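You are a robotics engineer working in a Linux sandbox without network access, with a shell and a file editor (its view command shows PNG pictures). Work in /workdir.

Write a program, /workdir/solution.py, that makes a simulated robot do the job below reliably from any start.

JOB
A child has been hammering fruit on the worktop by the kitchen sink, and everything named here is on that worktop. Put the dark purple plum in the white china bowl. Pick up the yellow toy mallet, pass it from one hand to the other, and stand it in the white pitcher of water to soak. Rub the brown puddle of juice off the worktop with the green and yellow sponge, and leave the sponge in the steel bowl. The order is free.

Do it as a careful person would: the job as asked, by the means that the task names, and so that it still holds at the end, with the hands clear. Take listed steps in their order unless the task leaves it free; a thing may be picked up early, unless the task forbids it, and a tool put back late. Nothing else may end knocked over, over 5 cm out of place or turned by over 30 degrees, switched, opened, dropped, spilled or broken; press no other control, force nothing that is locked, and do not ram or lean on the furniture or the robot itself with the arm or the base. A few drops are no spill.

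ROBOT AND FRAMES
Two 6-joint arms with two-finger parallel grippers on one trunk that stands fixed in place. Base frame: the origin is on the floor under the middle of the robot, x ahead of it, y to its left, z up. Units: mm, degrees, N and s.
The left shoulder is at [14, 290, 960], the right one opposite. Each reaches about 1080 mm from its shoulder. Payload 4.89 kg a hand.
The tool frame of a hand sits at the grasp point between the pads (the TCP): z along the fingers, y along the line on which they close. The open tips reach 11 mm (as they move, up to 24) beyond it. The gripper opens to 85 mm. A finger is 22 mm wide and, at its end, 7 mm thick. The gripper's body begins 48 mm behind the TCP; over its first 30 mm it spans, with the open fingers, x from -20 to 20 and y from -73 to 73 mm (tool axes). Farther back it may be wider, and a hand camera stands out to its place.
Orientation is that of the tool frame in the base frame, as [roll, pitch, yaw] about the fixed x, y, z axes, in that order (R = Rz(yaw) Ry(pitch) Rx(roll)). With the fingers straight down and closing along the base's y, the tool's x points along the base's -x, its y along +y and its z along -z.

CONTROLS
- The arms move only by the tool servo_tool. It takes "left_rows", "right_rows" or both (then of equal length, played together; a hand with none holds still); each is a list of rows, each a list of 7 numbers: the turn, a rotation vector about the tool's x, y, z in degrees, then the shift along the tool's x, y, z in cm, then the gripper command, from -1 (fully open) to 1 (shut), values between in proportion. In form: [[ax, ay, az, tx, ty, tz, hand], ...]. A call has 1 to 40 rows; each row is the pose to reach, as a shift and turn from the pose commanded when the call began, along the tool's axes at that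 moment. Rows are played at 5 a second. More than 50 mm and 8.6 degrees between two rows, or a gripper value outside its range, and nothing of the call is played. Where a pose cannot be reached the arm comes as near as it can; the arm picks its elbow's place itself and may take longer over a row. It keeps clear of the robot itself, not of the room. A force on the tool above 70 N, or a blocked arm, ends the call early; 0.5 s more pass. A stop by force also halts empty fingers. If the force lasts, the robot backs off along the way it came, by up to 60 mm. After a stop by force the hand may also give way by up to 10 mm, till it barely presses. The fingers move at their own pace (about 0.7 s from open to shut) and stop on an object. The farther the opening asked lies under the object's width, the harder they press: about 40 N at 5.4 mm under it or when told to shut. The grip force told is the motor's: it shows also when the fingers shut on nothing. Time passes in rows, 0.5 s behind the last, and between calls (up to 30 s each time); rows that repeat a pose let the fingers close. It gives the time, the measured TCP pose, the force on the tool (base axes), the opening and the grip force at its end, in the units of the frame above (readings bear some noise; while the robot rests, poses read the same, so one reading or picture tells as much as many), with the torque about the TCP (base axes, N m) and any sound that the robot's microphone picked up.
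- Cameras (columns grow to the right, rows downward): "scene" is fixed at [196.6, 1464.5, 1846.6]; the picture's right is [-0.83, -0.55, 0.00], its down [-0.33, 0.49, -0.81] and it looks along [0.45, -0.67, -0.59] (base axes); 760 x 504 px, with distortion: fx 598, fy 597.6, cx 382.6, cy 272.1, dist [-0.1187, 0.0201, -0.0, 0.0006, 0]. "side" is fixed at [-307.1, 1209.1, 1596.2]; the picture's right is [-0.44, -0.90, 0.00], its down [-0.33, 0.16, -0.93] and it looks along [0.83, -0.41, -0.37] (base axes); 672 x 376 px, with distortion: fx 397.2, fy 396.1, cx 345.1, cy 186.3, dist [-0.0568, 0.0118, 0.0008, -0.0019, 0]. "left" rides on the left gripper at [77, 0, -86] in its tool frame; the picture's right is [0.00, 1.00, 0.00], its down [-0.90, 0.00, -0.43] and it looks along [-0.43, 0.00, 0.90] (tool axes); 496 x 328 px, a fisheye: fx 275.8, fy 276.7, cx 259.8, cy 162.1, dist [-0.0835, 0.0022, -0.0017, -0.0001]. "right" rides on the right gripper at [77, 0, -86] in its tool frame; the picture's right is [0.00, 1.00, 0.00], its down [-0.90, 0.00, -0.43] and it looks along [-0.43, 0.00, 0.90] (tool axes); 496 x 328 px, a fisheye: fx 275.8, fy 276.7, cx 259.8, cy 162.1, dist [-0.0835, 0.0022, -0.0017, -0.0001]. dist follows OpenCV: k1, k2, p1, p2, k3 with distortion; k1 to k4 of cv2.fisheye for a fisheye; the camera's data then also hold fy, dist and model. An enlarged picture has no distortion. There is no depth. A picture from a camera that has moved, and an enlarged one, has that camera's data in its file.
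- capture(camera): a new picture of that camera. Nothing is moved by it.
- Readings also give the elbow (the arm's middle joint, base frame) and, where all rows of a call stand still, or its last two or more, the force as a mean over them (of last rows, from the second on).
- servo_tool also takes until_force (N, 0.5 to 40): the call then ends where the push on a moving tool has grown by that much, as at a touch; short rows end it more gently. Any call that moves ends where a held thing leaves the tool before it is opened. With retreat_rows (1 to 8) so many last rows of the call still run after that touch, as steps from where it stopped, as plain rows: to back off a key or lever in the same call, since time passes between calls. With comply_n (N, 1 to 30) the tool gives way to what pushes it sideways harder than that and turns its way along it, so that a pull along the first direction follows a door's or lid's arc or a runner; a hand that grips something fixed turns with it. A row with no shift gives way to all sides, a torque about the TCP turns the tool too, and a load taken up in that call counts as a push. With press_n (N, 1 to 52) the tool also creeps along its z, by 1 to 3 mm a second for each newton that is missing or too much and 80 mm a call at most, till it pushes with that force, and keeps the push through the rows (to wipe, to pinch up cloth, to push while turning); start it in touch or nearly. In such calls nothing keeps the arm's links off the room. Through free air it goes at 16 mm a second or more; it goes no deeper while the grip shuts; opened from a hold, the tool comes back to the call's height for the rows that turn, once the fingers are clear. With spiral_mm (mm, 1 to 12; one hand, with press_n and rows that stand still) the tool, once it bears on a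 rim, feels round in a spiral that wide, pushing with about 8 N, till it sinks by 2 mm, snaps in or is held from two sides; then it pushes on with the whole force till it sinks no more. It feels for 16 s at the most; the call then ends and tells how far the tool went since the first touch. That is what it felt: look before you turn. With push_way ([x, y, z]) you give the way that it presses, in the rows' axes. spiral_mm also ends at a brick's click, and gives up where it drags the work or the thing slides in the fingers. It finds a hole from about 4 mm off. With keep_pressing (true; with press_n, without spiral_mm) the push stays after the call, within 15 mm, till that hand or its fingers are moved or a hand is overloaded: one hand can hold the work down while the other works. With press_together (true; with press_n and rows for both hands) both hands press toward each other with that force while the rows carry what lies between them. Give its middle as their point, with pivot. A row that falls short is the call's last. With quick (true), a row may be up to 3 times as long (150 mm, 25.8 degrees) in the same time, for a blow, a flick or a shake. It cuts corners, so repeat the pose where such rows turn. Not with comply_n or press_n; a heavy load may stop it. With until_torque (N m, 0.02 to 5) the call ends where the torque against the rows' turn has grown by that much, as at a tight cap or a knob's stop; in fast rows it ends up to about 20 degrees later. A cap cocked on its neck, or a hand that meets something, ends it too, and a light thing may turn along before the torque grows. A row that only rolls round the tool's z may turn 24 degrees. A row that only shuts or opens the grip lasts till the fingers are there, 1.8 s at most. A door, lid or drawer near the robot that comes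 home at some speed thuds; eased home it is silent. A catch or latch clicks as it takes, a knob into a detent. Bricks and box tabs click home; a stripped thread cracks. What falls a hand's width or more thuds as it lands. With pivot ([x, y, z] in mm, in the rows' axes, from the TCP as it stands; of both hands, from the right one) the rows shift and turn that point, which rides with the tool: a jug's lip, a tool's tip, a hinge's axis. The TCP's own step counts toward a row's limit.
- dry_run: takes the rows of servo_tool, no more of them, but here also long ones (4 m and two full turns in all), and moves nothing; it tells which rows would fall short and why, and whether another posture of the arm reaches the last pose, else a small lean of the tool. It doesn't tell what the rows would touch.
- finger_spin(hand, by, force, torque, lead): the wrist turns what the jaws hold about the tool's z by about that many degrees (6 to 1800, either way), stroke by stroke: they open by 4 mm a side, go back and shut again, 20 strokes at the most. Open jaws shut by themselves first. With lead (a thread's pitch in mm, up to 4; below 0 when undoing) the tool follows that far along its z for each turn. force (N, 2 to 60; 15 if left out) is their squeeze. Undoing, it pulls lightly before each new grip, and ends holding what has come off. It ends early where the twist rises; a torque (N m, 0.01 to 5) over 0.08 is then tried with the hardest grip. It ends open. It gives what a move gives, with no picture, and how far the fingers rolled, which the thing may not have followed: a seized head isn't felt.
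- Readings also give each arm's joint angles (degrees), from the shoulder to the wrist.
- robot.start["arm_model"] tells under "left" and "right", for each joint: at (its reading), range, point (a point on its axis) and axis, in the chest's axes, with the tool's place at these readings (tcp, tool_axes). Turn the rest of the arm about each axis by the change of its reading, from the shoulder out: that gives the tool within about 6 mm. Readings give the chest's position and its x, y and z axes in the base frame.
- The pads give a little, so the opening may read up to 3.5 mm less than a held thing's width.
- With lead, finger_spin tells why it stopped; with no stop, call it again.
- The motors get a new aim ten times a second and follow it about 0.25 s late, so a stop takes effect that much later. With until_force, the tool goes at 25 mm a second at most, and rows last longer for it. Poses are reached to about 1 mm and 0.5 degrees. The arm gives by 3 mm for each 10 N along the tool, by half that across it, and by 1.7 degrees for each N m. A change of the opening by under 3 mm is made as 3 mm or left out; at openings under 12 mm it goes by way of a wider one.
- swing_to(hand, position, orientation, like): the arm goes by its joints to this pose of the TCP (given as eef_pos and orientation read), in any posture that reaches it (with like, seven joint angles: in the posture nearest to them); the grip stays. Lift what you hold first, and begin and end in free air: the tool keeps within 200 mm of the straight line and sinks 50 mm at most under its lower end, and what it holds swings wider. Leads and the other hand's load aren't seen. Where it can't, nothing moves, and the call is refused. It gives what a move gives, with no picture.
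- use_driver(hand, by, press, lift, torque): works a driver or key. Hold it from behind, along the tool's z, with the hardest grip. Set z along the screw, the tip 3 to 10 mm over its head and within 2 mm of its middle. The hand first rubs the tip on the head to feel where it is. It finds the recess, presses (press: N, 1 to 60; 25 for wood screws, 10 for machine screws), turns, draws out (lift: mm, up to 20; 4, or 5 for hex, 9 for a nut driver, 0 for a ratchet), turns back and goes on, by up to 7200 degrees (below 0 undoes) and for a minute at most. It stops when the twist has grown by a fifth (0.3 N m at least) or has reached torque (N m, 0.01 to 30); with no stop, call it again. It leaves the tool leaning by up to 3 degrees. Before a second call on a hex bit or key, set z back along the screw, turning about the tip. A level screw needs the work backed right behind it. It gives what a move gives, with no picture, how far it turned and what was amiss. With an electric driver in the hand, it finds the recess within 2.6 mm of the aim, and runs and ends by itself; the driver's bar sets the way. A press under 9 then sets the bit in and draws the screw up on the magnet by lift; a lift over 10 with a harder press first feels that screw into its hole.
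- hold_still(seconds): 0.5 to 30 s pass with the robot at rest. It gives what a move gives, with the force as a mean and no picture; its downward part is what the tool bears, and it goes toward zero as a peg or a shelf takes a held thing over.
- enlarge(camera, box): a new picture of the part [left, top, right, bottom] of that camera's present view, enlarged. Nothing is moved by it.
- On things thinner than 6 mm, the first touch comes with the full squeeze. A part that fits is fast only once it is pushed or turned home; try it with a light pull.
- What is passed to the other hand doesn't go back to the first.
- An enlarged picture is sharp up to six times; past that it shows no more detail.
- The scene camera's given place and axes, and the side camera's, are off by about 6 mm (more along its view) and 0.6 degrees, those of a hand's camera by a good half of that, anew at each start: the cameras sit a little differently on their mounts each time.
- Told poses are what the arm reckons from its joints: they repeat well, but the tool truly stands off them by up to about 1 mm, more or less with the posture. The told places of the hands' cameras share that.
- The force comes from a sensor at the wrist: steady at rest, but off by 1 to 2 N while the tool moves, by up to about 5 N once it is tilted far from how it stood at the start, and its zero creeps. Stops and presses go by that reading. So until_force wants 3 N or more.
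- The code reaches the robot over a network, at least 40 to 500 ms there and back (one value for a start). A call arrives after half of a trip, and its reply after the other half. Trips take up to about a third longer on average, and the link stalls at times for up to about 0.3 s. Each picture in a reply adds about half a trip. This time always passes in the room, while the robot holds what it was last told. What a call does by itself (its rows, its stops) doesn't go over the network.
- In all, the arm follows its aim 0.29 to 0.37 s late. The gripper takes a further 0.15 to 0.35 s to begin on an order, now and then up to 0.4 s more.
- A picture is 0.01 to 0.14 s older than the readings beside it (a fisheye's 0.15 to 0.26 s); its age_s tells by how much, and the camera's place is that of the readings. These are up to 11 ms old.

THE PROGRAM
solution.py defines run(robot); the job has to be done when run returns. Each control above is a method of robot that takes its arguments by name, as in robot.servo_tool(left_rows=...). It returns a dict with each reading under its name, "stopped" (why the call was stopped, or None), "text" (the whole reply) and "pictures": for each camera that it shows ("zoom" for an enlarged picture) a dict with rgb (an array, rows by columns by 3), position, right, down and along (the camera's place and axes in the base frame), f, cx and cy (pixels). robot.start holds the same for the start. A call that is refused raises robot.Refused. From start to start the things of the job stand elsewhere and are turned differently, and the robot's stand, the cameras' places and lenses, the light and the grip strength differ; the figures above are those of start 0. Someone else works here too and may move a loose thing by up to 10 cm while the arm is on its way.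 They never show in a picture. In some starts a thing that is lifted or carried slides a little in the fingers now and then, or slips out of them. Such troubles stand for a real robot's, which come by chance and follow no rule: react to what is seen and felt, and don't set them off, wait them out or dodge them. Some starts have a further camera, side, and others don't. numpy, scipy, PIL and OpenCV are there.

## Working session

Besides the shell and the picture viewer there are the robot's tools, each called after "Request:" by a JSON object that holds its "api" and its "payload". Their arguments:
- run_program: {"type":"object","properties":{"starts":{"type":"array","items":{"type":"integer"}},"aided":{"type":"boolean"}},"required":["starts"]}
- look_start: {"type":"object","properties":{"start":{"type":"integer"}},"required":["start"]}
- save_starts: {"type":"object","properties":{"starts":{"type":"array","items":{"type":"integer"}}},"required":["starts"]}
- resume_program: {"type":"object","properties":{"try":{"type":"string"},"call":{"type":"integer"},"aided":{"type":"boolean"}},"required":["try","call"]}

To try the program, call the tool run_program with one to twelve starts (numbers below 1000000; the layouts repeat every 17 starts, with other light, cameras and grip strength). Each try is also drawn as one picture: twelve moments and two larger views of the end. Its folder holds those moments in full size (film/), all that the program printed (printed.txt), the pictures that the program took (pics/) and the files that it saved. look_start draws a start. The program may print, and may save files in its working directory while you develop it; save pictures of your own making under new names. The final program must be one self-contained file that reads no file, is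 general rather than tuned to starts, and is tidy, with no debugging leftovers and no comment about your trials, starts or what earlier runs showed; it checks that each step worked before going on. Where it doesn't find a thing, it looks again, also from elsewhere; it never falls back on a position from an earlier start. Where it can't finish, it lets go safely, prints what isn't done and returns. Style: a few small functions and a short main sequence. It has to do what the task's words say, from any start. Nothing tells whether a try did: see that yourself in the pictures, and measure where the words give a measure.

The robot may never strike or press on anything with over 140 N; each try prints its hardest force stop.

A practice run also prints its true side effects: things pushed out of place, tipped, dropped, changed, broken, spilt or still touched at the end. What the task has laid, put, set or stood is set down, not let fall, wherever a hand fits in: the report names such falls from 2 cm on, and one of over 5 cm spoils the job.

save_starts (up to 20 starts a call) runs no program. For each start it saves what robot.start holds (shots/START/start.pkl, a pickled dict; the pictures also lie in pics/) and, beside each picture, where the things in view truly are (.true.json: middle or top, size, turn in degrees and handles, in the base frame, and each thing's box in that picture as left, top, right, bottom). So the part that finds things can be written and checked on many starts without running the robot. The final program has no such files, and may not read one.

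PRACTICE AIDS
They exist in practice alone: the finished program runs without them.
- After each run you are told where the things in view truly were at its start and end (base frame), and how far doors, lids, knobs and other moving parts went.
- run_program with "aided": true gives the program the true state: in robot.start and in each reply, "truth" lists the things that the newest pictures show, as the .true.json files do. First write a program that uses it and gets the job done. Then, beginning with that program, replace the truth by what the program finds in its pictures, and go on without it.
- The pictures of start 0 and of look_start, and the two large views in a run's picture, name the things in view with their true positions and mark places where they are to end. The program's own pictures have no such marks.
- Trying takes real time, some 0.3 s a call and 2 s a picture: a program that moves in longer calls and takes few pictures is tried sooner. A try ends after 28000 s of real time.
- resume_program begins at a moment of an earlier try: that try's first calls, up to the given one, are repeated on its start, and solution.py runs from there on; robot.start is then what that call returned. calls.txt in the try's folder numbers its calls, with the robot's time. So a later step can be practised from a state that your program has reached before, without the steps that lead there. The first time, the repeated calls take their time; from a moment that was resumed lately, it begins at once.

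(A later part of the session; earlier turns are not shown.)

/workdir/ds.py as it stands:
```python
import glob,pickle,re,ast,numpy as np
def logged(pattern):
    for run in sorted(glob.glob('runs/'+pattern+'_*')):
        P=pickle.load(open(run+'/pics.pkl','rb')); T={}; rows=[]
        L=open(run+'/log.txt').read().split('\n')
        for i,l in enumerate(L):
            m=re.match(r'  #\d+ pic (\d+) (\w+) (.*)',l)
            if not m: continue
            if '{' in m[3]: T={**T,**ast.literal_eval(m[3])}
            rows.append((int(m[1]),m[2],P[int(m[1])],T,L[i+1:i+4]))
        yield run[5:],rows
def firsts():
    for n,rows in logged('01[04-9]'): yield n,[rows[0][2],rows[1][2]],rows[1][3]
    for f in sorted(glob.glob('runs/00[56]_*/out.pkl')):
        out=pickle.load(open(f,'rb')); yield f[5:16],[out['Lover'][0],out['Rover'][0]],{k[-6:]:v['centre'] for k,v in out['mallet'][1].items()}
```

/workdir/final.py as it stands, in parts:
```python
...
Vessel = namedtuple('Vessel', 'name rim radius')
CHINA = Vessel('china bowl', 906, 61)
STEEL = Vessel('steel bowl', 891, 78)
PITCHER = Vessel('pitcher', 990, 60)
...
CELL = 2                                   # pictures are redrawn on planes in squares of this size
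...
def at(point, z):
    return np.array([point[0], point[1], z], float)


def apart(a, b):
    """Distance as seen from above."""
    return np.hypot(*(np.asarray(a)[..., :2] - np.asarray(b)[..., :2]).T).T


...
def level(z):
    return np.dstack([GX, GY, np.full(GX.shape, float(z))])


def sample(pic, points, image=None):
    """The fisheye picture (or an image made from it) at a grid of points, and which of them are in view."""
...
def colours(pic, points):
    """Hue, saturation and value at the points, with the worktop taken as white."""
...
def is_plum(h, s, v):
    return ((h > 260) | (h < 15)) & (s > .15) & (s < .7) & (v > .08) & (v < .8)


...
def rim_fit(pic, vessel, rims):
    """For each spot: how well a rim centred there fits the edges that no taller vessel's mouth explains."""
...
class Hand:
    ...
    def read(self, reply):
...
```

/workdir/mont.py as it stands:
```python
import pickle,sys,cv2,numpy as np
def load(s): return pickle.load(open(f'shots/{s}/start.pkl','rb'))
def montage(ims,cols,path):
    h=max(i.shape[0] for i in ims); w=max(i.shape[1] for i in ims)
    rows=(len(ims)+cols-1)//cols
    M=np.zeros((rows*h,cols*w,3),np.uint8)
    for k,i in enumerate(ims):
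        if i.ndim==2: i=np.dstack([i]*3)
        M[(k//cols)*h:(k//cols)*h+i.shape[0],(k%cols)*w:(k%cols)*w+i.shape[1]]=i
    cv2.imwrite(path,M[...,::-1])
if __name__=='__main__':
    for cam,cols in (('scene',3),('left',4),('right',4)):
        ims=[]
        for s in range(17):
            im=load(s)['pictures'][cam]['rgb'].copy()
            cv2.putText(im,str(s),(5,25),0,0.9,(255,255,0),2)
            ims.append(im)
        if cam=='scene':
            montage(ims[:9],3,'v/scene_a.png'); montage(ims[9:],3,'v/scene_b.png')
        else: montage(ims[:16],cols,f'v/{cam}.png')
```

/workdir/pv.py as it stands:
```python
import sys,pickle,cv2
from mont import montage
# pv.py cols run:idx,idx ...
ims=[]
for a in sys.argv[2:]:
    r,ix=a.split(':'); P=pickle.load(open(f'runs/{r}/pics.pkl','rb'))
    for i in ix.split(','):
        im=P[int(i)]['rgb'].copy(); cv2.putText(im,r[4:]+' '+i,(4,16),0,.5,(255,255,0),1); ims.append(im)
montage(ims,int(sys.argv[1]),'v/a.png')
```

View /workdir/v/a.png

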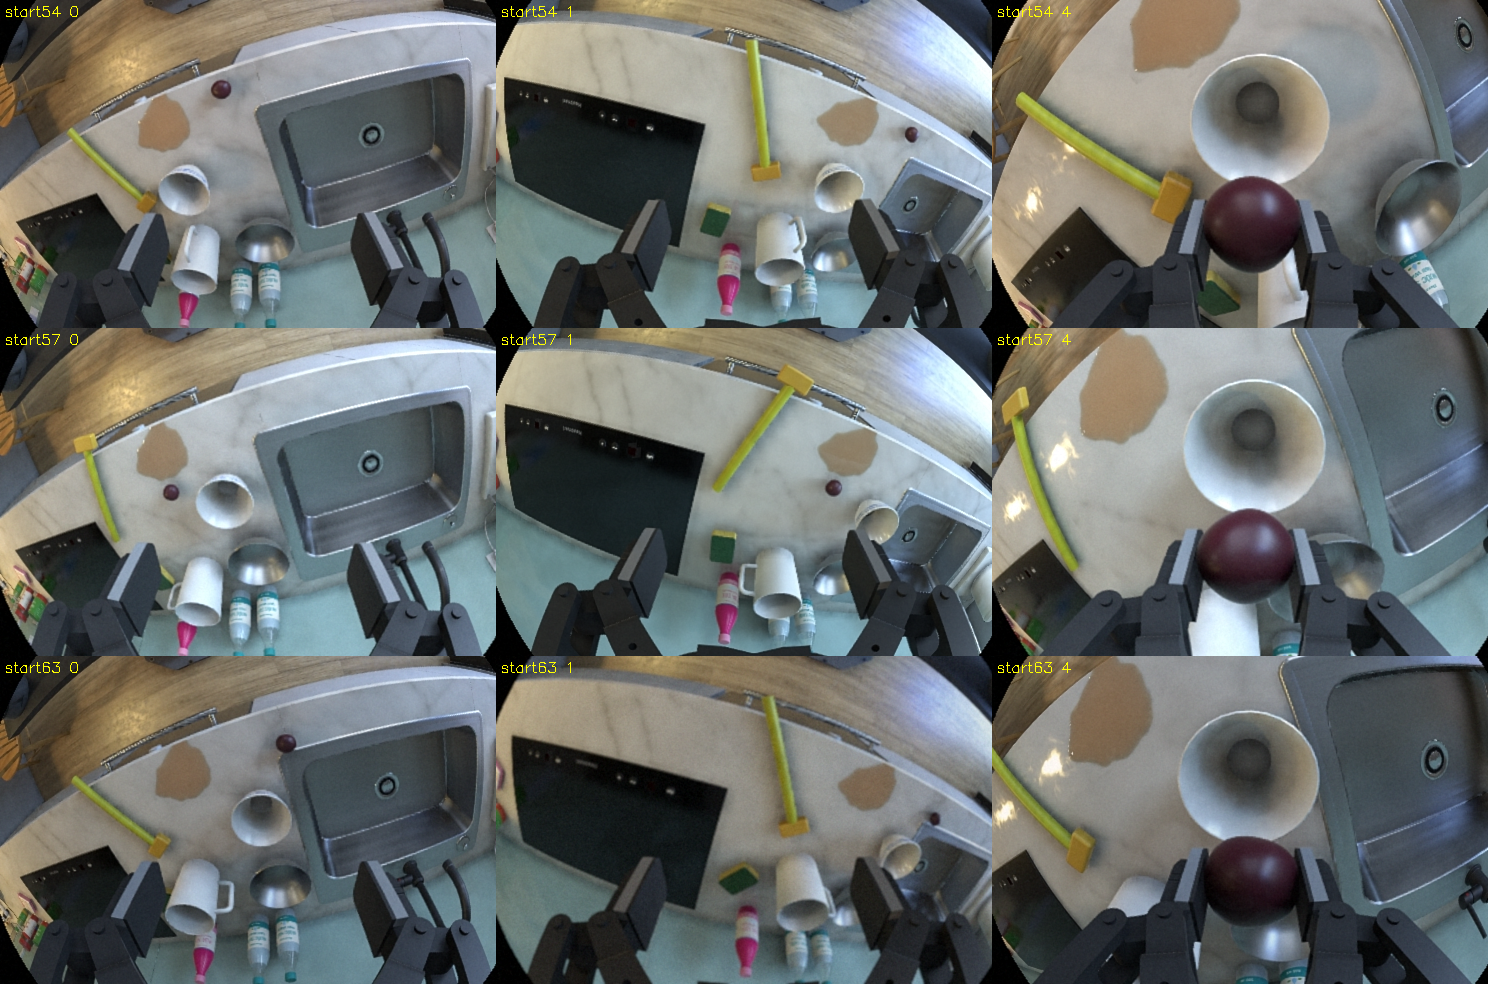

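```bash
cd /workdir && cat > t13.py <<'E'
import sys,numpy as np,cv2
from final import *
from ds import logged
import re
for n,rows in logged('01[45]'):
    out=[]
    for i,side,pic,T,nxt in rows:
        if side=='left' and nxt and 'see_rim china' in nxt[0] and 'r bowl' in T:
            tr=np.array(T['r bowl']); 
            if apart(pic['position'],tr)>130: continue
            fit=cv2.GaussianBlur(cv2.dilate(rim_fit(pic,CHINA,{}).clip(0),np.ones((5,5))),(0,0),1.5)
            d=apart(level(906),tr)
            out.append('z%d %.2f/%.2f'%(pic['position'][2],fit[d<12].max(),fit[(d>25)&(d<135)].max()))
    print(n,out[:4])
E
python3 t13.py; grep -n -B8 -A60 'held thing left' runs/015_start57/log.txt | cut -c1-200 | sed 's/{.*mallet/{mallet/' | head -120
```

```text
014_start34 ['z1136 0.66/0.53', 'z1038 0.43/0.32', 'z1137 0.74/0.45']
014_start35 ['z1137 0.60/0.48', 'z1038 0.39/0.30', 'z1137 0.68/0.40']
014_start38 ['z1136 0.63/0.43', 'z1038 0.37/0.30', 'z1136 0.73/0.45']
014_start40 ['z1137 0.68/0.54', 'z1038 0.40/0.26', 'z1137 0.79/0.44']
014_start42 ['z1137 0.68/0.54', 'z1038 0.44/0.28', 'z1137 0.76/0.38']
014_start44 ['z1136 0.67/0.51', 'z1038 0.45/0.31', 'z1136 0.72/0.42']
014_start48 ['z1136 0.70/0.61', 'z1038 0.39/0.29', 'z1137 0.79/0.41']
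014_start50 ['z1136 0.68/0.56', 'z1038 0.44/0.25', 'z1138 0.75/0.44']
015_start53 ['z1137 0.65/0.50', 'z1038 0.46/0.32', 'z1136 0.76/0.37']
015_start54 ['z1137 0.65/0.67', 'z1125 0.28/0.24', 'z1138 0.66/0.69', 'z1125 0.26/0.24']
015_start56 ['z1137 0.65/0.40', 'z1037 0.40/0.25', 'z1137 0.72/0.36']
015_start57 ['z1137 0.70/0.70', 'z1137 0.35/0.25', 'z1136 0.66/0.70', 'z1137 0.36/0.26']
015_start58 ['z1137 0.69/0.61', 'z1038 0.41/0.26', 'z1136 0.79/0.39']
015_start60 ['z1136 0.68/0.54', 'z1037 0.47/0.28', 'z1137 0.75/0.45']
015_start62 ['z1137 0.66/0.57', 'z1038 0.37/0.27', 'z1138 0.74/0.41']
015_start63 ['z1136 0.70/0.73', 'z1136 0.37/0.29', 'z1135 0.00/0.12', 'z1136 0.76/0.37']
015_start64 ['z1136 0.71/0.64', 'z1038 0.40/0.30', 'z1136 0.78/0.44']
015_start65 ['z1137 0.68/0.44', 'z1038 0.46/0.32', 'z1136 0.77/0.38']
015_start66 ['z1137 0.65/0.63', 'z1038 0.43/0.28', 'z1136 0.76/0.46']
015_start67 ['z1137 0.52/0.46', 'z1037 0.26/0.30', 'z1137 0.54/0.48', 'z1037 0.25/0.32']
243-#161 407.8 L n14 [ 653  -22 1050] o [-180    0 -150] F [ 0.9 -0.8  0.1] gap 70.5 gf 0.2  
244-  #162 pic 47 left {mallet': [585.0, -218.0, 832.0], 'itcher': [931.0, -75.0, 905.0], 'sponge': [914.0, -213.0, 836.0], 'l bowl': [
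245-     see_plum (array([656., -19., 840.]), 0)
246-#163 411.3 L n8 [656 -18 895] o [ 180    0 -150] F [ 1.  -0.5  0.3] gap 70.5 gf 0.1  
247-  #164 pic 48 left {mallet': [585.0, -218.0, 832.0], 'itcher': [931.0, -75.0, 905.0], 'sponge': [914.0, -213.0, 836.0], 'l bowl': [
248-     see_plum (array([658., -15., 840.]), 0)
249-#165 413.7 L n3 [658 -15 888] o [ 180    0 -150] F [ 1.  -1.1  0.2] gap 70.5 gf 0.0  
250-#166 416.7 L n4 until_force=4 [658 -15 850] o [-180    0 -150] F [ 0.8 -1.2  0.5] gap 70.5 gf 0.0  
251:#167 419.9 L n3 [658 -15 850] o [-180    0 -150] F [ 0.8 -1.   0.5] gap 37.2 gf 1.2 stopped in row 3 (left hand): the held thing left the tool; the commanded pose is now the measured one 
252:!!! TROUBLE stopped in row 3 (left hand): the held thing left the tool; the commanded pose is now the measured one
253-#168 422.8 L n9 [ 658  -15 1050] o [-180    0 -150] F [ 0.9 -0.8 -0.8] gap 37.2 gf 1.0  
254-#169 426.8 L n14 [ 481  260 1051] o [-180    5  162] F [ 1.  -1.3  0.1] gap 84.7 gf 0.1  
255-#170 430.2 L n12 [ 479  260 1310] o [180   5 162] F [ 0.9 -1.  -0.2] gap 84.7 gf 0.1  
256-#171 433.7 L n12 [ 479  260 1050] o [180   5 162] F [ 1.  -0.9  0.1] gap 84.7 gf 0.1  
257-#172 436.9 L n11 [ 684  117 1050] o [-180    0  154] F [ 0.9 -0.5 -0.2] gap 84.7 gf 0.1  
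258-  #173 pic 49 left {mallet': [585.0, -221.0, 834.0], 'itcher': [931.0, -75.0, 905.0], 'sponge': [914.0, -213.0, 836.0], 'l bowl': 
259-     see_rim china bowl [684. 120. 906.]
260-     area_in 0
261-#174 441.0 L n11 [ 481  260 1049] o [180   5 162] F [ 0.9 -1.3 -0.4] gap 84.7 gf 0.0  
262-#175 444.5 L n12 [ 478  260 1310] o [180   5 162] F [ 0.6 -1.  -0.4] gap 84.7 gf 0.1  
263-  #176 pic 50 left {mallet': [585.0, -221.0, 834.0], 'itcher': [931.0, -75.0, 905.0], 'sponge': [914.0, -213.0, 836.0], 'l bowl': 
264-  #177 pic 51 right {mallet': [585.0, -221.0, 834.0], 'itcher': [931.0, -75.0, 905.0], 'sponge': [914.0, -213.0, 836.0], 'l bowl':
265-     see_rim pitcher [938. -66. 990.]
266-     see_handle -106
267-     see_rim china bowl [684. 116. 906.]
268-     see_rim steel bowl [896. 122. 891.]
269-     see_juice [(14524, array([ 486., -102.]), array([620.,  56.]))]
270-     see_plum (array([ 507., -166.,  840.]), 0)
271-#178 450.3 L n12 [ 480  260 1050] o [180   5 162] F [ 0.6 -0.7  0. ] gap 69.9 gf 0.0  
272-#179 454.8 L n17 [ 508 -166 1050] o [ 180    0 -180] F [ 0.5 -0.7  0. ] gap 69.9 gf 0.1  
273-  #180 pic 52 left {mallet': [585.0, -221.0, 834.0], 'itcher': [931.0, -75.0, 905.0], 'sponge': [914.0, -213.0, 836.0], 'l bowl': 
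274-     see_plum (array([ 507., -165.,  840.]), 0)
275-#181 458.2 L n8 [ 507 -166  895] o [-180    0 -180] F [ 0.7 -0.8 -0.1] gap 69.9 gf 0.1  
276-  #182 pic 53 left {mallet': [585.0, -221.0, 834.0], 'itcher': [931.0, -75.0, 905.0], 'sponge': [914.0, -213.0, 836.0], 'l bowl': 
277-     see_plum (array([ 510., -161.,  840.]), 0)
278-#183 460.7 L n3 [ 510 -161  888] o [-180    0 -180] F [ 0.6 -1.2  0.4] gap 69.9 gf 0.0  
279-#184 463.2 L n4 until_force=4 [ 511 -161  859] o [-180    0 -180] F [ 0.8 -1.1  0.3] gap 69.9 gf 0.2 stopped in row 3 (left hand): the force on the tool changed by as much as was asked; the comman
280-!!! TROUBLE the fingers met something on the way down
281-#185 466.1 L n9 [ 510 -161 1050] o [-180    0 -180] F [ 0.8 -0.7 -0.1] gap 69.9 gf 0.0  
282-#186 471.2 L n20 [ 480  259 1310] o [-180    5  162] F [ 0.3 -1.1 -0.4] gap 84.7 gf 0.0  
283-#187 474.7 L n12 [ 480  260 1050] o [-180    5  162] F [ 0.5 -1.3 -0.1] gap 84.7 gf 0.0  
284-#188 477.9 L n11 [ 683  116 1049] o [-180    0  154] F [ 0.5 -0.8  0. ] gap 84.7 gf 0.1  
285-  #189 pic 54 left {mallet': [584.0, -222.0, 834.0], 'itcher': [931.0, -75.0, 905.0], 'sponge': [914.0, -213.0, 836.0], 'l bowl': 
286-     see_rim china bowl [684. 120. 906.]
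287-     area_in 0
288-#190 482.1 L n11 [ 480  260 1050] o [180   5 162] F [ 0.5 -1.4 -0.1] gap 84.7 gf 0.0  
289-#191 485.6 L n12 [ 480  260 1310] o [180   5 162] F [ 0.8 -1.1 -0.1] gap 84.7 gf 0.1  
290-  #192 pic 55 left {mallet': [584.0, -222.0, 834.0], 'itcher': [931.0, -75.0, 905.0], 'sponge': [914.0, -213.0, 836.0], 'l bowl': 
291-  #193 pic 56 right {mallet': [584.0, -222.0, 834.0], 'itcher': [931.0, -75.0, 905.0], 'sponge': [914.0, -213.0, 836.0], 'l bowl':
292-     see_rim pitcher [938. -64. 990.]
293-     see_handle -104
294-     see_rim china bowl [684. 116. 906.]
295-     see_rim steel bowl [894. 122. 891.]
296-     see_juice [(14516, array([ 486., -102.]), array([618.,  54.]))]
297-     see_plum (array([ 506.8, -166.4,  840. ]), 0)
298-#194 491.3 L n12 [ 480  260 1050] o [180   5 162] F [ 0.7 -1.4  0.5] gap 69.9 gf 0.1  
299-#195 495.8 L n17 [ 505 -167 1051] o [-180    0  180] F [ 0.8 -0.8 -0.1] gap 69.9 gf 0.1  
300-  #196 pic 57 left {mallet': [584.0, -222.0, 834.0], 'itcher': [931.0, -75.0, 905.0], 'sponge': [914.0, -213.0, 836.0], 'l bowl': 
301-     see_plum (array([ 508., -164.,  840.]), 0)
302-#197 499.2 L n8 [ 509 -164  895] o [180   0 180] F [ 0.7 -1.1 -0.4] gap 69.9 gf 0.0  
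303-  #198 pic 58 left {mallet': [584.0, -222.0, 834.0], 'itcher': [931.0, -75.0, 905.0], 'sponge': [914.0, -213.0, 836.0], 'l bowl': 
304-     see_plum (array([ 510., -162.,  840.]), 0)
305-#199 501.7 L n3 [ 510 -162  888] o [ 180    0 -180] F [ 0.7 -1.  -0.1] gap 69.9 gf 0.0  
306-#200 504.3 L n4 until_force=4 [ 510 -162  859] o [-180    0  180] F [ 0.1 -0.7  0.7] gap 69.9 gf 0.7 stopped in row 3 (left hand): the force on the tool changed by as much as was asked; the comman
307-!!! TROUBLE the fingers met something on the way down
308-#201 507.1 L n9 [ 510 -162 1049] o [-180    0  180] F [ 0.7 -0.9 -0.5] gap 69.9 gf 0.0  
309-#202 512.3 L n20 [ 481  261 1310] o [-180    5  162] F [ 0.8 -1.1 -0.5] gap 84.7 gf 0.1  
310-#203 515.8 L n12 [ 481  261 1050] o [-180    5  162] F [ 0.6 -0.6  0.1] gap 84.7 gf 0.1  
311-#204 519.0 L n11 [ 684  116 1050] o [180   0 154] F [ 0.8 -0.9  0.3] gap 84.7 gf 0.0  
312-  #205 pic 59 left {mallet': [584.0, -223.0, 835.0], 'itcher': [931.0, -75.0, 905.0], 'sponge': [914.0, -213.0, 836.0], 'l bowl': 
```

```bash
cd /workdir && python3 - <<'E'
import glob,re
for run in sorted(glob.glob('runs/01[45]_*')):
    g=[(float(m[1]),float(m[2]),'STOP' if 'held thing' in l else '') for l in open(run+'/log.txt') if (m:=re.search(r' L n.*gap ([\d.]+) gf ([\d.]+)',l)) and 32<float(m[1])<43 and not (33<float(m[1])<35.2 and float(m[2])<.6)]
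    print(run[5:],' '.join(f'{a}/{b}{c}' for a,b,c in g[:7]), '... min', min(b for a,b,c in g))
E
grep -n -B3 -A12 'stopped.*held thing left' runs/015_start63/log.txt | cut -c1-200 | sed 's/, .r bowl.*//' | head -40
```

```text
014_start34 39.5/7.1 39.5/6.7 39.5/6.5 39.5/6.8 39.5/7.2 ... min 6.5
014_start35 40.8/5.8 40.8/5.4 40.8/5.2 40.8/4.8 40.8/5.4 ... min 4.8
014_start38 39.6/2.3 39.6/1.4 38.9/0.8 38.9/1.3 38.9/0.6 38.9/1.3 ... min 0.6
014_start40 38.8/1.3 37.2/7.6 37.2/7.1 37.2/7.5 37.2/8.0 37.2/7.4 ... min 1.3
014_start42 41.2/4.6 41.2/4.0 41.2/4.2 41.2/4.9 41.2/4.7 ... min 4.0
014_start44 40.5/3.9 40.5/4.0 40.5/4.1 40.5/4.1 40.5/3.6 ... min 3.6
014_start48 40.8/6.3 40.8/6.5 40.8/6.2 40.8/6.1 40.8/6.2 ... min 6.1
014_start50 40.5/3.9 39.9/3.6 39.9/3.7 39.9/3.8 39.9/4.4 ... min 3.6
015_start53 39.9/5.9 39.9/5.6 39.9/5.8 39.9/6.0 39.9/5.6 ... min 5.6
015_start54 38.4/2.8 38.4/2.2 38.4/2.3 38.4/3.3 38.4/2.7 38.4/2.8 38.4/2.7 ... min 2.1
015_start56 40.3/6.9 40.3/7.3 40.0/6.8 40.0/6.8 40.0/6.8 ... min 6.8
015_start57 38.4/2.4 38.0/2.3 38.0/2.9 38.0/2.2 38.0/2.0 38.0/2.2 38.0/3.0 ... min 1.0
015_start58 40.0/6.9 40.0/7.1 40.0/7.1 40.0/6.0 40.0/6.4 ... min 6.0
015_start60 40.0/7.0 40.0/6.2 40.0/6.4 40.0/6.3 40.0/6.9 ... min 6.2
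015_start62 39.7/5.6 39.7/5.4 39.7/5.0 39.7/5.3 39.7/4.7 ... min 4.7
015_start63 38.8/3.1 38.8/3.1 38.8/2.8 38.8/3.3 38.8/3.5 38.8/2.9 38.8/2.7 ... min 1.9
015_start64 40.0/7.7 40.0/7.7 40.0/7.6 40.0/7.9 40.0/7.3 ... min 7.3
015_start65 40.3/7.0 40.3/6.5 40.3/7.4 40.3/6.9 40.3/6.3 ... min 6.3
015_start66 40.0/7.2 40.0/6.9 40.0/7.2 40.0/7.1 40.0/6.7 ... min 6.7
015_start67 39.6/9.6 39.6/9.6 39.6/9.9 39.6/9.2 39.6/9.6 39.6/9.9 39.2/8.0 ... min 7.9
63-     see_plum (array([558., 288., 840.]), 0)
64-#40 70.4 L n3 [558 288 888] o [180   0 180] F [-0.4  0.   0. ] gap 70.4 gf 0.1  
65-#41 73.0 L n4 until_force=4 [558 288 850] o [-180    0  180] F [ 0.2 -0.2 -0.2] gap 70.4 gf 0.0  
66:#42 75.2 L n3 [558 288 850] o [-180    0  180] F [ 0.2  0.  -0.2] gap 46.8 gf 0.0 stopped in row 3 (left hand): the held thing left the tool; the commanded pose is now the measured one 
67:!!! TROUBLE stopped in row 3 (left hand): the held thing left the tool; the commanded pose is now the measured one
68-#43 77.7 L n9 [ 558  288 1050] o [-180    0  180] F [-0.1  0.  -1.2] gap 38.4 gf 2.5  
69-#44 80.8 L n12 [ 480  260 1310] o [180   5 162] F [-0.3 -0.3 -0.9] gap 85.2 gf 0.1  
70-#45 83.9 L n12 [ 479  259 1050] o [180   5 162] F [-0.2 -0.6  0.4] gap 84.8 gf 0.0  
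71-#46 86.5 L n10 [ 680  199 1050] o [-180    0  160] F [-0.5 -0.4 -0.5] gap 84.8 gf 0.1  
72-  #47 pic 13 left {'plum': [526.0, 344.0, 840.0]
73-     see_rim china bowl [680. 196. 906.]
74-     area_in 0
75-#48 89.5 L n10 [ 481  260 1050] o [180   5 162] F [ 0.2 -0.4 -1. ] gap 84.8 gf 0.0  
76-#49 92.6 L n12 [ 479  259 1310] o [-180    5  162] F [-0.4 -0.6 -0.8] gap 84.8 gf 0.0  
77-  #50 pic 14 left {'plum': [526.0, 344.0, 840.0]
78-  #51 pic 15 right {'plum': [526.0, 344.0, 840.0]
79-     see_rim pitcher [842. -36. 990.]
```

```bash
cd /workdir && grep -n -B14 -A3 'TROUBLE' runs/015_start58/log.txt | cut -c1-220; grep -n -B5 -A1 'TROUBLE' runs/015_start64/log.txt | cut -c1-260
```

```text
46-  #27 pic 10 right {'plum': [648.0, 245.0, 844.0], 'r bowl': [649.0, 244.0, 863.0], 'mallet': [596.0, -102.0, 832.0], 'itcher': [842.0, 9.0, 905.0], 'sponge': [914.0, -162.0, 836.0], 'l bowl': [890.0, 230.0, 856.0]}
47-     see_rim pitcher [866.  -6. 990.]
48-     see_handle -6
49-     see_rim china bowl [650. 242. 906.]
50-     see_rim steel bowl [890. 224. 891.]
51-     see_juice [(14088, array([484.,   6.]), array([616., 158.]))]
52-     see_mallet (array([ 744.1, -126.7,  834. ]), array([ 1. , -0.2,  0. ]))
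53-#28 49.0 R n12 [ 481 -260 1050] o [ 180    5 -162] F [0.3 0.6 0.8] gap 60.4 gf 0.1  
54-#29 56.8 R n35 [ 679 -114 1051] o [180   0 -11] F [ 0.3 -0.3  0.5] gap 60.4 gf 0.1  
55-  #30 pic 11 right {'plum': [648.0, 245.0, 844.0], 'r bowl': [649.0, 244.0, 863.0], 'mallet': [596.0, -102.0, 832.0], 'itcher': [842.0, 9.0, 905.0], 'sponge': [914.0, -162.0, 836.0], 'l bowl': [890.0, 230.0, 856.0]}
56-     see_mallet (array([ 735.3, -120.4,  834. ]), array([ 1. , -0.2,  0. ]))
57-#31 59.5 R n8 [ 671 -108  895] o [-180    0  -10] F [-0.2  0.  -0.1] gap 60.4 gf 0.0  
58-  #32 pic 12 right {'plum': [648.0, 245.0, 844.0], 'r bowl': [649.0, 244.0, 863.0], 'mallet': [674.0, -103.0, 832.0], 'itcher': [842.0, 9.0, 905.0], 'sponge': [914.0, -162.0, 836.0], 'l bowl': [890.0, 230.0, 856.0]}
59-     see_mallet None
60:!!! TROUBLE a thing is not where it was
61-#33 62.1 R n8 [ 671 -107 1050] o [-180    0  -10] F [ 0.8  0.1 -0.6] gap 60.4 gf 0.1  
62-#34 69.9 R n35 [ 479 -260 1050] o [-180    5 -162] F [ 1.5 -0.2  0.6] gap 85.2 gf 0.0  
63-#35 73.1 R n12 [ 480 -261 1310] o [-180    5 -162] F [ 0.6 -0.1 -1. ] gap 85.2 gf 0.0  
130-     see_mallet (array([ 733.5, -170.3,  834. ]), array([1. , 0.2, 0. ]))
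131-#81 172.1 R n4 [ 636 -192  888] o [180   0  22] F [ 0.7 -0.4 -0.4] gap 60.0 gf 0.0  
132-#82 174.9 R n4 until_force=4 [ 636 -192  847] o [180   0  23] F [0.1 0.4 0.1] gap 60.0 gf 0.2  
133-#83 176.9 R n3 [ 636 -192  847] o [-180    0   23] F [ 0.6 -0.3 -0.4] gap 24.0 gf 24.1  
134-#84 178.8 R n10 [ 636 -192 1026] o [-180    0   23] F [ 0.5  0.6 -0.8] gap 14.0 gf 0.1 stopped in row 7 (right hand): the held thing left the tool; the commanded pose is now the measured one 
135:!!! TROUBLE the right hand lost what it held
136-#85 180.2 R n3 [ 636 -192 1050] o [-180    0   23] F [ 0.5 -0.5 -0.5] gap 14.0 gf 0.1  
--
153-     see_mallet (array([ 736.2, -162.9,  834. ]), array([1. , 0.3, 0. ]))
154-#95 210.1 R n4 [ 641 -193  888] o [180   0  22] F [0.2 0.3 0.1] gap 60.0 gf 0.3  
155-#96 212.9 R n4 until_force=4 [ 640 -192  847] o [180   0  22] F [0.1 0.1 0. ] gap 60.0 gf 0.1  
156-#97 214.9 R n3 [ 640 -192  847] o [180   0  22] F [-0.1  0.2  0.3] gap 24.0 gf 23.9  
157-#98 216.6 R n10 [ 640 -192  990] o [180   0  22] F [ 0.  -0.1 -0.4] gap 14.0 gf 0.0 stopped in row 6 (right hand): the held thing left the tool; the commanded pose is now the measured one 
158:!!! TROUBLE the right hand lost what it held
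159-#99 218.4 R n5 [ 640 -192 1050] o [180   0  22] F [ 0.1  0.3 -0.7] gap 14.0 gf 0.1  
```

```bash
cd /workdir && grep -n 'pic \|see_rim\|area_in' runs/015_start67/log.txt | head -32 | cut -c1-60; python3 pv.py 3 015_start67:0,1,4,5,10,11; python3 - <<'E'
import glob,re
for run in sorted(glob.glob('runs/01[5]_*')):
    g=[(float(m[1]),float(m[2])) for l in open(run+'/log.txt') if (m:=re.search(r' [LR] n.*gap ([\d.]+) gf ([\d.]+)',l)) and 45.9<float(m[1])<56 and float(m[2])>.7]
    print(run[5:],g[0], 'min', min(b for a,b in g), 'max', max(b for a,b in g))
E
```

```text
3:  #3 pic 0 left {'plum': [590.0, 253.0, 840.0], 'r bowl': 
4:  #4 pic 1 right {'plum': [590.0, 253.0, 840.0], 'r bowl':
5:     see_rim pitcher [894. -78. 990.]
7:     see_rim china bowl [726. 100. 906.]
8:     see_rim steel bowl [980. 108. 891.]
14:  #7 pic 2 left {'plum': [590.0, 253.0, 840.0], 'r bowl':
17:  #9 pic 3 left {'plum': [590.0, 253.0, 840.0], 'r bowl':
24:  #15 pic 4 left {'plum': [729.0, 98.0, 1039.0], 'r bowl'
25:     see_rim china bowl [728. 102. 906.]
27:  #17 pic 5 left {'plum': [731.0, 100.0, 941.0], 'r bowl'
28:     see_rim china bowl [788.  72. 906.]
30:  #19 pic 6 left {'plum': [731.0, 100.0, 1040.0], 'r bowl
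31:     see_rim china bowl [726. 102. 906.]
33:  #21 pic 7 left {'plum': [728.0, 101.0, 940.0], 'r bowl'
34:     see_rim china bowl [744. 124. 906.]
36:  #23 pic 8 left {'plum': [728.0, 101.0, 1040.0], 'r bowl
37:     see_rim china bowl [728. 102. 906.]
39:  #25 pic 9 left {'plum': [731.0, 100.0, 940.0], 'r bowl'
40:     see_rim china bowl [786.  72. 906.]
44:  #29 pic 10 left {'plum': [731.0, 100.0, 844.0], 'r bowl
45:     see_rim china bowl [728. 102. 906.]
46:     area_in 888
49:  #32 pic 11 left {'plum': [731.0, 100.0, 844.0], 'r bowl
50:  #33 pic 12 right {'plum': [731.0, 100.0, 844.0], 'r bow
51:     see_rim pitcher [894. -78. 990.]
53:     see_rim china bowl [726. 100. 906.]
54:     see_rim steel bowl [978. 108. 891.]
57:  #34 pic 13 left {'plum': [731.0, 100.0, 844.0], 'r bowl
58:  #35 pic 14 right {'plum': [731.0, 100.0, 844.0], 'r bow
59:     see_rim pitcher [894. -78. 990.]
61:     see_rim china bowl [726. 100. 906.]
62:     see_rim steel bowl [978. 108. 891.]
015_start53 (48.3, 6.5) min 4.8 max 6.9
015_start54 (47.6, 6.7) min 4.7 max 7.7
015_start56 (47.7, 6.9) min 4.7 max 6.9
015_start57 (47.7, 4.6) min 3.6 max 7.0
015_start58 (47.6, 6.3) min 4.4 max 7.1
015_start60 (47.6, 4.6) min 2.5 max 7.5
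015_start62 (48.1, 7.3) min 5.0 max 7.3
015_start63 (47.2, 5.9) min 4.8 max 7.5
015_start64 (47.2, 6.7) min 4.8 max 7.7
015_start65 (48.1, 6.4) min 4.7 max 6.6
015_start66 (48.1, 6.8) min 4.8 max 7.7
015_start67 (46.8, 6.4) min 4.6 max 6.8
```

View /workdir/v/a.png

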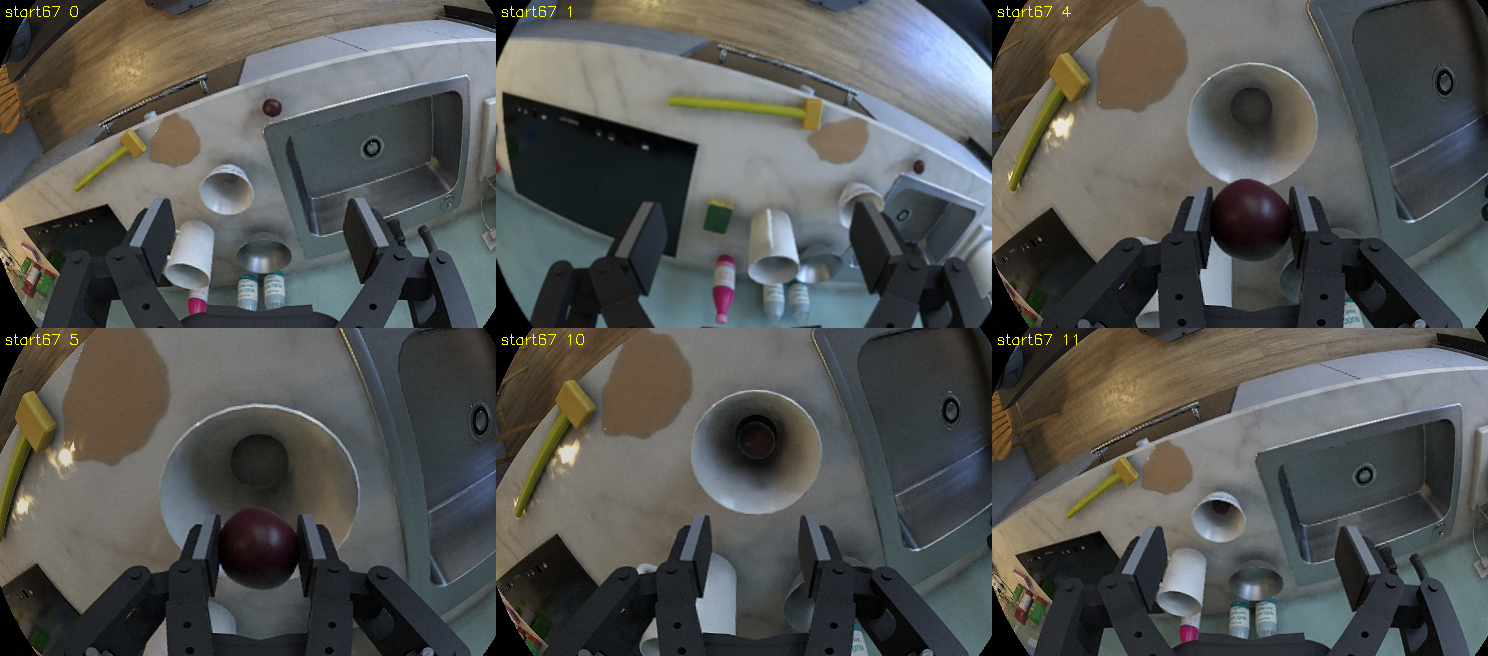

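```bash
cd /workdir && cat > t14.py <<'E'
import sys,numpy as np,cv2,pickle,re
from final import *
from ds import logged
D=[]
for n,rows in logged('01[45]'):
    rims={}
    txt=open(f'runs/{n}/log.txt').read()
    p0=None
    for i,side,pic,T,nxt in rows:
        m=re.search(r'see_rim (china|steel|pitcher)',nxt[0]) if nxt else None
        if not m: continue
        first=len(nxt)>1 and 'see_handle' in nxt[1]
        if first:
            if p0 is None: p0=np.array([float(x) for x in re.findall(r'-?\d+\.',nxt[0])])
            continue
        v={'china':CHINA,'steel':STEEL,'pitcher':PITCHER}[m[1]]
        tr=np.array(T['r bowl' if v is CHINA else 'l bowl']) if v is not PITCHER else p0
        if v is not PITCHER and apart(pic['position']+77*pic['down']/.9*np.array([1,1,0]),tr)>60: continue
        kind=m[1]+('' if v is PITCHER else ' hi' if pic['position'][2]>1100 else ' lo')
        D.append((n,i,kind,tuple(v),pic,tr,{tuple(PITCHER):p0,tuple(CHINA):at(T['r bowl'],906)}))
pickle.dump(D,open('rimset.pkl','wb')); print(len(D))
E
python3 t14.py; cat > t15.py <<'E'
import sys,numpy as np,cv2,pickle
from final import *
from multiprocessing import Pool
D=pickle.load(open('rimset.pkl','rb'))
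def fit_(pic,vessel,rims,c,mask,blur):
    points, eye = level(vessel.rim), pic['position']
    rgb, seen = sample(pic, points)
    for other in (other for other in rims if other.rim > vessel.rim):
        behind = eye + (points - eye) * (other.rim - eye[2]) / (vessel.rim - eye[2])
        seen &= apart(behind, rims[other]) > other.radius + 6
    if mask==1: seen &= ~is_plum(*colours(pic,points))
    if mask==2:
        h,s,v=colours(pic,points); seen &= (s<.3)&(v>.3)
    if mask==3:
        h,s,v=colours(pic,points); seen &= (s<.3)
    grey = cv2.GaussianBlur(np.log(rgb.mean(axis=2) + 20), (0, 0), blur)
    slope = (cv2.Sobel(grey, -1, 0, 1) + 1j * cv2.Sobel(grey, -1, 1, 0)) / 8
    edges = slope ** 2 / (abs(slope) ** 2 + c ** 2) * cv2.erode(np.uint8(seen), np.ones((5, 5)))
    span = CELL * np.arange(-45, 46)
    spoke = span[:, None] + 1j * span
    ring = np.exp(-(abs(spoke) - vessel.radius) ** 2 / 8)
    ring = ring / ring.sum() * np.exp(2j * np.angle(spoke))
    f=sum(cv2.filter2D(np.float32(part(edges)), -1, np.float32(part(ring))) for part in (np.real, np.imag))
    return cv2.GaussianBlur(cv2.dilate(f.clip(0),np.ones((5,5))),(0,0),1.5)
def one(a):
    k,var=a; n,i,kind,v,pic,tr,rims=D[k]; v=Vessel(*v); rims={Vessel(*a):b for a,b in rims.items()}
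    f=fit_(pic,v,rims,*var); d=apart(level(0),tr)
    b=np.unravel_index((f*(d<(25 if v==PITCHER else 12))).argmax(),f.shape); d=apart(level(0),level(0)[b])
    return f[b],f[(d>22)&(d<130)].max()
if __name__=='__main__':
  with Pool(4) as P:
    for var in eval(sys.argv[1]):
        R=np.array(P.map(one,[(k,var) for k in range(len(D))])); s=str(var)
        for kind in ('china hi','china lo','steel hi','steel lo','pitcher'):
            m=np.array([d[2]==kind for d in D]); r=R[m]; mg=np.sort(r[:,0]-r[:,1])
            s+=' | %s min %.2f mg %.2f %.2f'%(kind,r[:,0].min(),mg[0],np.median(mg))
        print(s)
E
time python3 t15.py "[(.02,0,.7),(.02,1,.7),(.02,2,.7),(.02,3,.7),(.012,1,.7),(.008,1,.7),(.012,1,.4),(.012,3,.7)]"
```

```text
215multiprocessing.pool.RemoteTraceback: 
"""
Traceback (most recent call last):
  File "/workdir/t15.py", line 27, in one
    f=fit_(pic,v,rims,*var); d=apart(level(0),tr)
  File "/workdir/t15.py", line 10, in fit_
    seen &= apart(behind, rims[other]) > other.radius + 6
            ~~~~~^^^^^^^^^^^^^^^^^^^^^
  File "/workdir/final.py", line 50, in apart
    return np.hypot(*(np.asarray(a)[..., :2] - np.asarray(b)[..., :2]).T).T
                                               ~~~~~~~~~~~~~^^^^^^^^^
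IndexError: too many indices for array: array is 0-dimensional, but 1 were indexed
"""

The above exception was the direct cause of the following exception:

Traceback (most recent call last):
  File "/workdir/t15.py", line 33, in <module>
    R=np.array(P.map(one,[(k,var) for k in range(len(D))])); s=str(var)
               ~~~~~^^^^^^^^^^^^^^^^^^^^^^^^^^^^^^^^^^^^^^
IndexError: too many indices for array: array is 0-dimensional, but 1 were indexed

real	0m8.845s
user	0m15.194s
sys	0m1.605s
```

```bash
cd /workdir && python3 - <<'E'
s=open('t14.py').read()
s=s.replace("    p0=None\n","    p0=np.array([float(x) for x in re.findall(r'-?\\d+\\.',re.search(r'see_rim pitcher (.*)',txt)[1])])\n")
s=s.replace("""        first=len(nxt)>1 and 'see_handle' in nxt[1]
        if first:
            if p0 is None: p0=np.array([float(x) for x in re.findall(r'-?\\d+\\.',nxt[0])])
            continue
""","""        if pic['position'][2]>1300: continue
""")
open('t14.py','w').write(s)
E
python3 t14.py; time python3 t15.py "[(.02,0,.7),(.02,1,.7),(.02,2,.7),(.02,3,.7),(.012,1,.7),(.008,1,.7),(.012,1,.4),(.012,3,.7)]"
```

```text
215
(0.02, 0, 0.7) | china hi min 0.52 mg -0.07 0.14 | china lo min 0.25 mg -0.07 0.12 | steel hi min 0.32 mg 0.04 0.24 | steel lo min 0.16 mg -0.07 0.16 | pitcher min 0.35 mg 0.08 0.32
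(0.02, 1, 0.7) | china hi min 0.50 mg 0.10 0.25 | china lo min 0.24 mg -0.04 0.11 | steel hi min 0.32 mg 0.04 0.24 | steel lo min 0.15 mg -0.09 0.15 | pitcher min 0.35 mg 0.08 0.32
(0.02, 2, 0.7) | china hi min 0.51 mg 0.10 0.26 | china lo min 0.31 mg 0.07 0.19 | steel hi min 0.18 mg 0.07 0.18 | steel lo min 0.14 mg 0.00 0.18 | pitcher min 0.18 mg -0.06 0.14
(0.02, 3, 0.7) | china hi min 0.51 mg 0.10 0.26 | china lo min 0.30 mg 0.01 0.19 | steel hi min 0.18 mg 0.06 0.24 | steel lo min 0.15 mg -0.04 0.24 | pitcher min 0.30 mg 0.05 0.23
(0.012, 1, 0.7) | china hi min 0.56 mg 0.10 0.22 | china lo min 0.27 mg -0.05 0.11 | steel hi min 0.35 mg 0.03 0.22 | steel lo min 0.16 mg -0.10 0.16 | pitcher min 0.35 mg 0.04 0.30
(0.008, 1, 0.7) | china hi min 0.59 mg 0.07 0.19 | china lo min 0.28 mg -0.05 0.11 | steel hi min 0.36 mg 0.02 0.19 | steel lo min 0.17 mg -0.10 0.15 | pitcher min 0.35 mg 0.02 0.28
(0.012, 1, 0.4) | china hi min 0.51 mg 0.06 0.21 | china lo min 0.25 mg -0.04 0.12 | steel hi min 0.34 mg 0.02 0.22 | steel lo min 0.16 mg -0.09 0.15 | pitcher min 0.35 mg 0.06 0.30
(0.012, 3, 0.7) | china hi min 0.56 mg 0.10 0.23 | china lo min 0.33 mg 0.01 0.19 | steel hi min 0.21 mg 0.05 0.22 | steel lo min 0.16 mg -0.03 0.23 | pitcher min 0.32 mg 0.02 0.21
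real	2m22.483s
user	4m21.540s
sys	0m15.523s
```

```bash
cd /workdir && cat > t16.py <<'E'
from t15 import *
from mont import montage
if __name__=='__main__':
  with Pool(4) as P: R=np.array(P.map(one,[(k,(.02,1,.7)) for k in range(len(D))]))
  ims=[]
  for kind in ('steel hi','pitcher','steel lo'):
    ks=sorted([k for k in range(len(D)) if D[k][2]==kind],key=lambda k:R[k,0]-R[k,1])
    print(kind,[(D[k][0][9:],D[k][1],*R[k].round(2).tolist()) for k in ks[:8]])
    for k in ks[:3]:
        im=D[k][4]['rgb'].copy(); cv2.putText(im,f'{D[k][0]} {D[k][1]} {R[k].round(2)}',(4,16),0,.5,(255,255,0),1); ims.append(im)
  montage(ims,3,'v/a.png')
E
python3 t16.py
```

```text
steel hi [('54', 78, 0.3199999928474426, 0.2800000011920929), ('44', 19, 0.4399999976158142, 0.3799999952316284), ('38', 23, 0.5, 0.41999998688697815), ('42', 31, 0.4399999976158142, 0.3499999940395355), ('34', 23, 0.4099999964237213, 0.3100000023841858), ('60', 19, 0.44999998807907104, 0.3400000035762787), ('57', 73, 0.4099999964237213, 0.3100000023841858), ('35', 31, 0.44999998807907104, 0.33000001311302185)]
pitcher [('35', 42, 0.3499999940395355, 0.27000001072883606), ('35', 41, 0.44999998807907104, 0.36000001430511475), ('35', 43, 0.4099999964237213, 0.3199999928474426), ('67', 37, 0.47999998927116394, 0.3400000035762787), ('66', 29, 0.5099999904632568, 0.36000001430511475), ('60', 29, 0.44999998807907104, 0.2800000011920929), ('60', 31, 0.4699999988079071, 0.27000001072883606), ('66', 30, 0.550000011920929, 0.36000001430511475)]
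steel lo [('67', 28, 0.15000000596046448, 0.23999999463558197), ('56', 19, 0.36000001430511475, 0.2800000011920929), ('57', 74, 0.38999998569488525, 0.30000001192092896), ('56', 20, 0.30000001192092896, 0.20999999344348907), ('38', 24, 0.4399999976158142, 0.3199999928474426), ('54', 79, 0.4099999964237213, 0.28999999165534973), ('40', 26, 0.46000000834465027, 0.3400000035762787), ('63', 42, 0.44999998807907104, 0.3199999928474426)]
```

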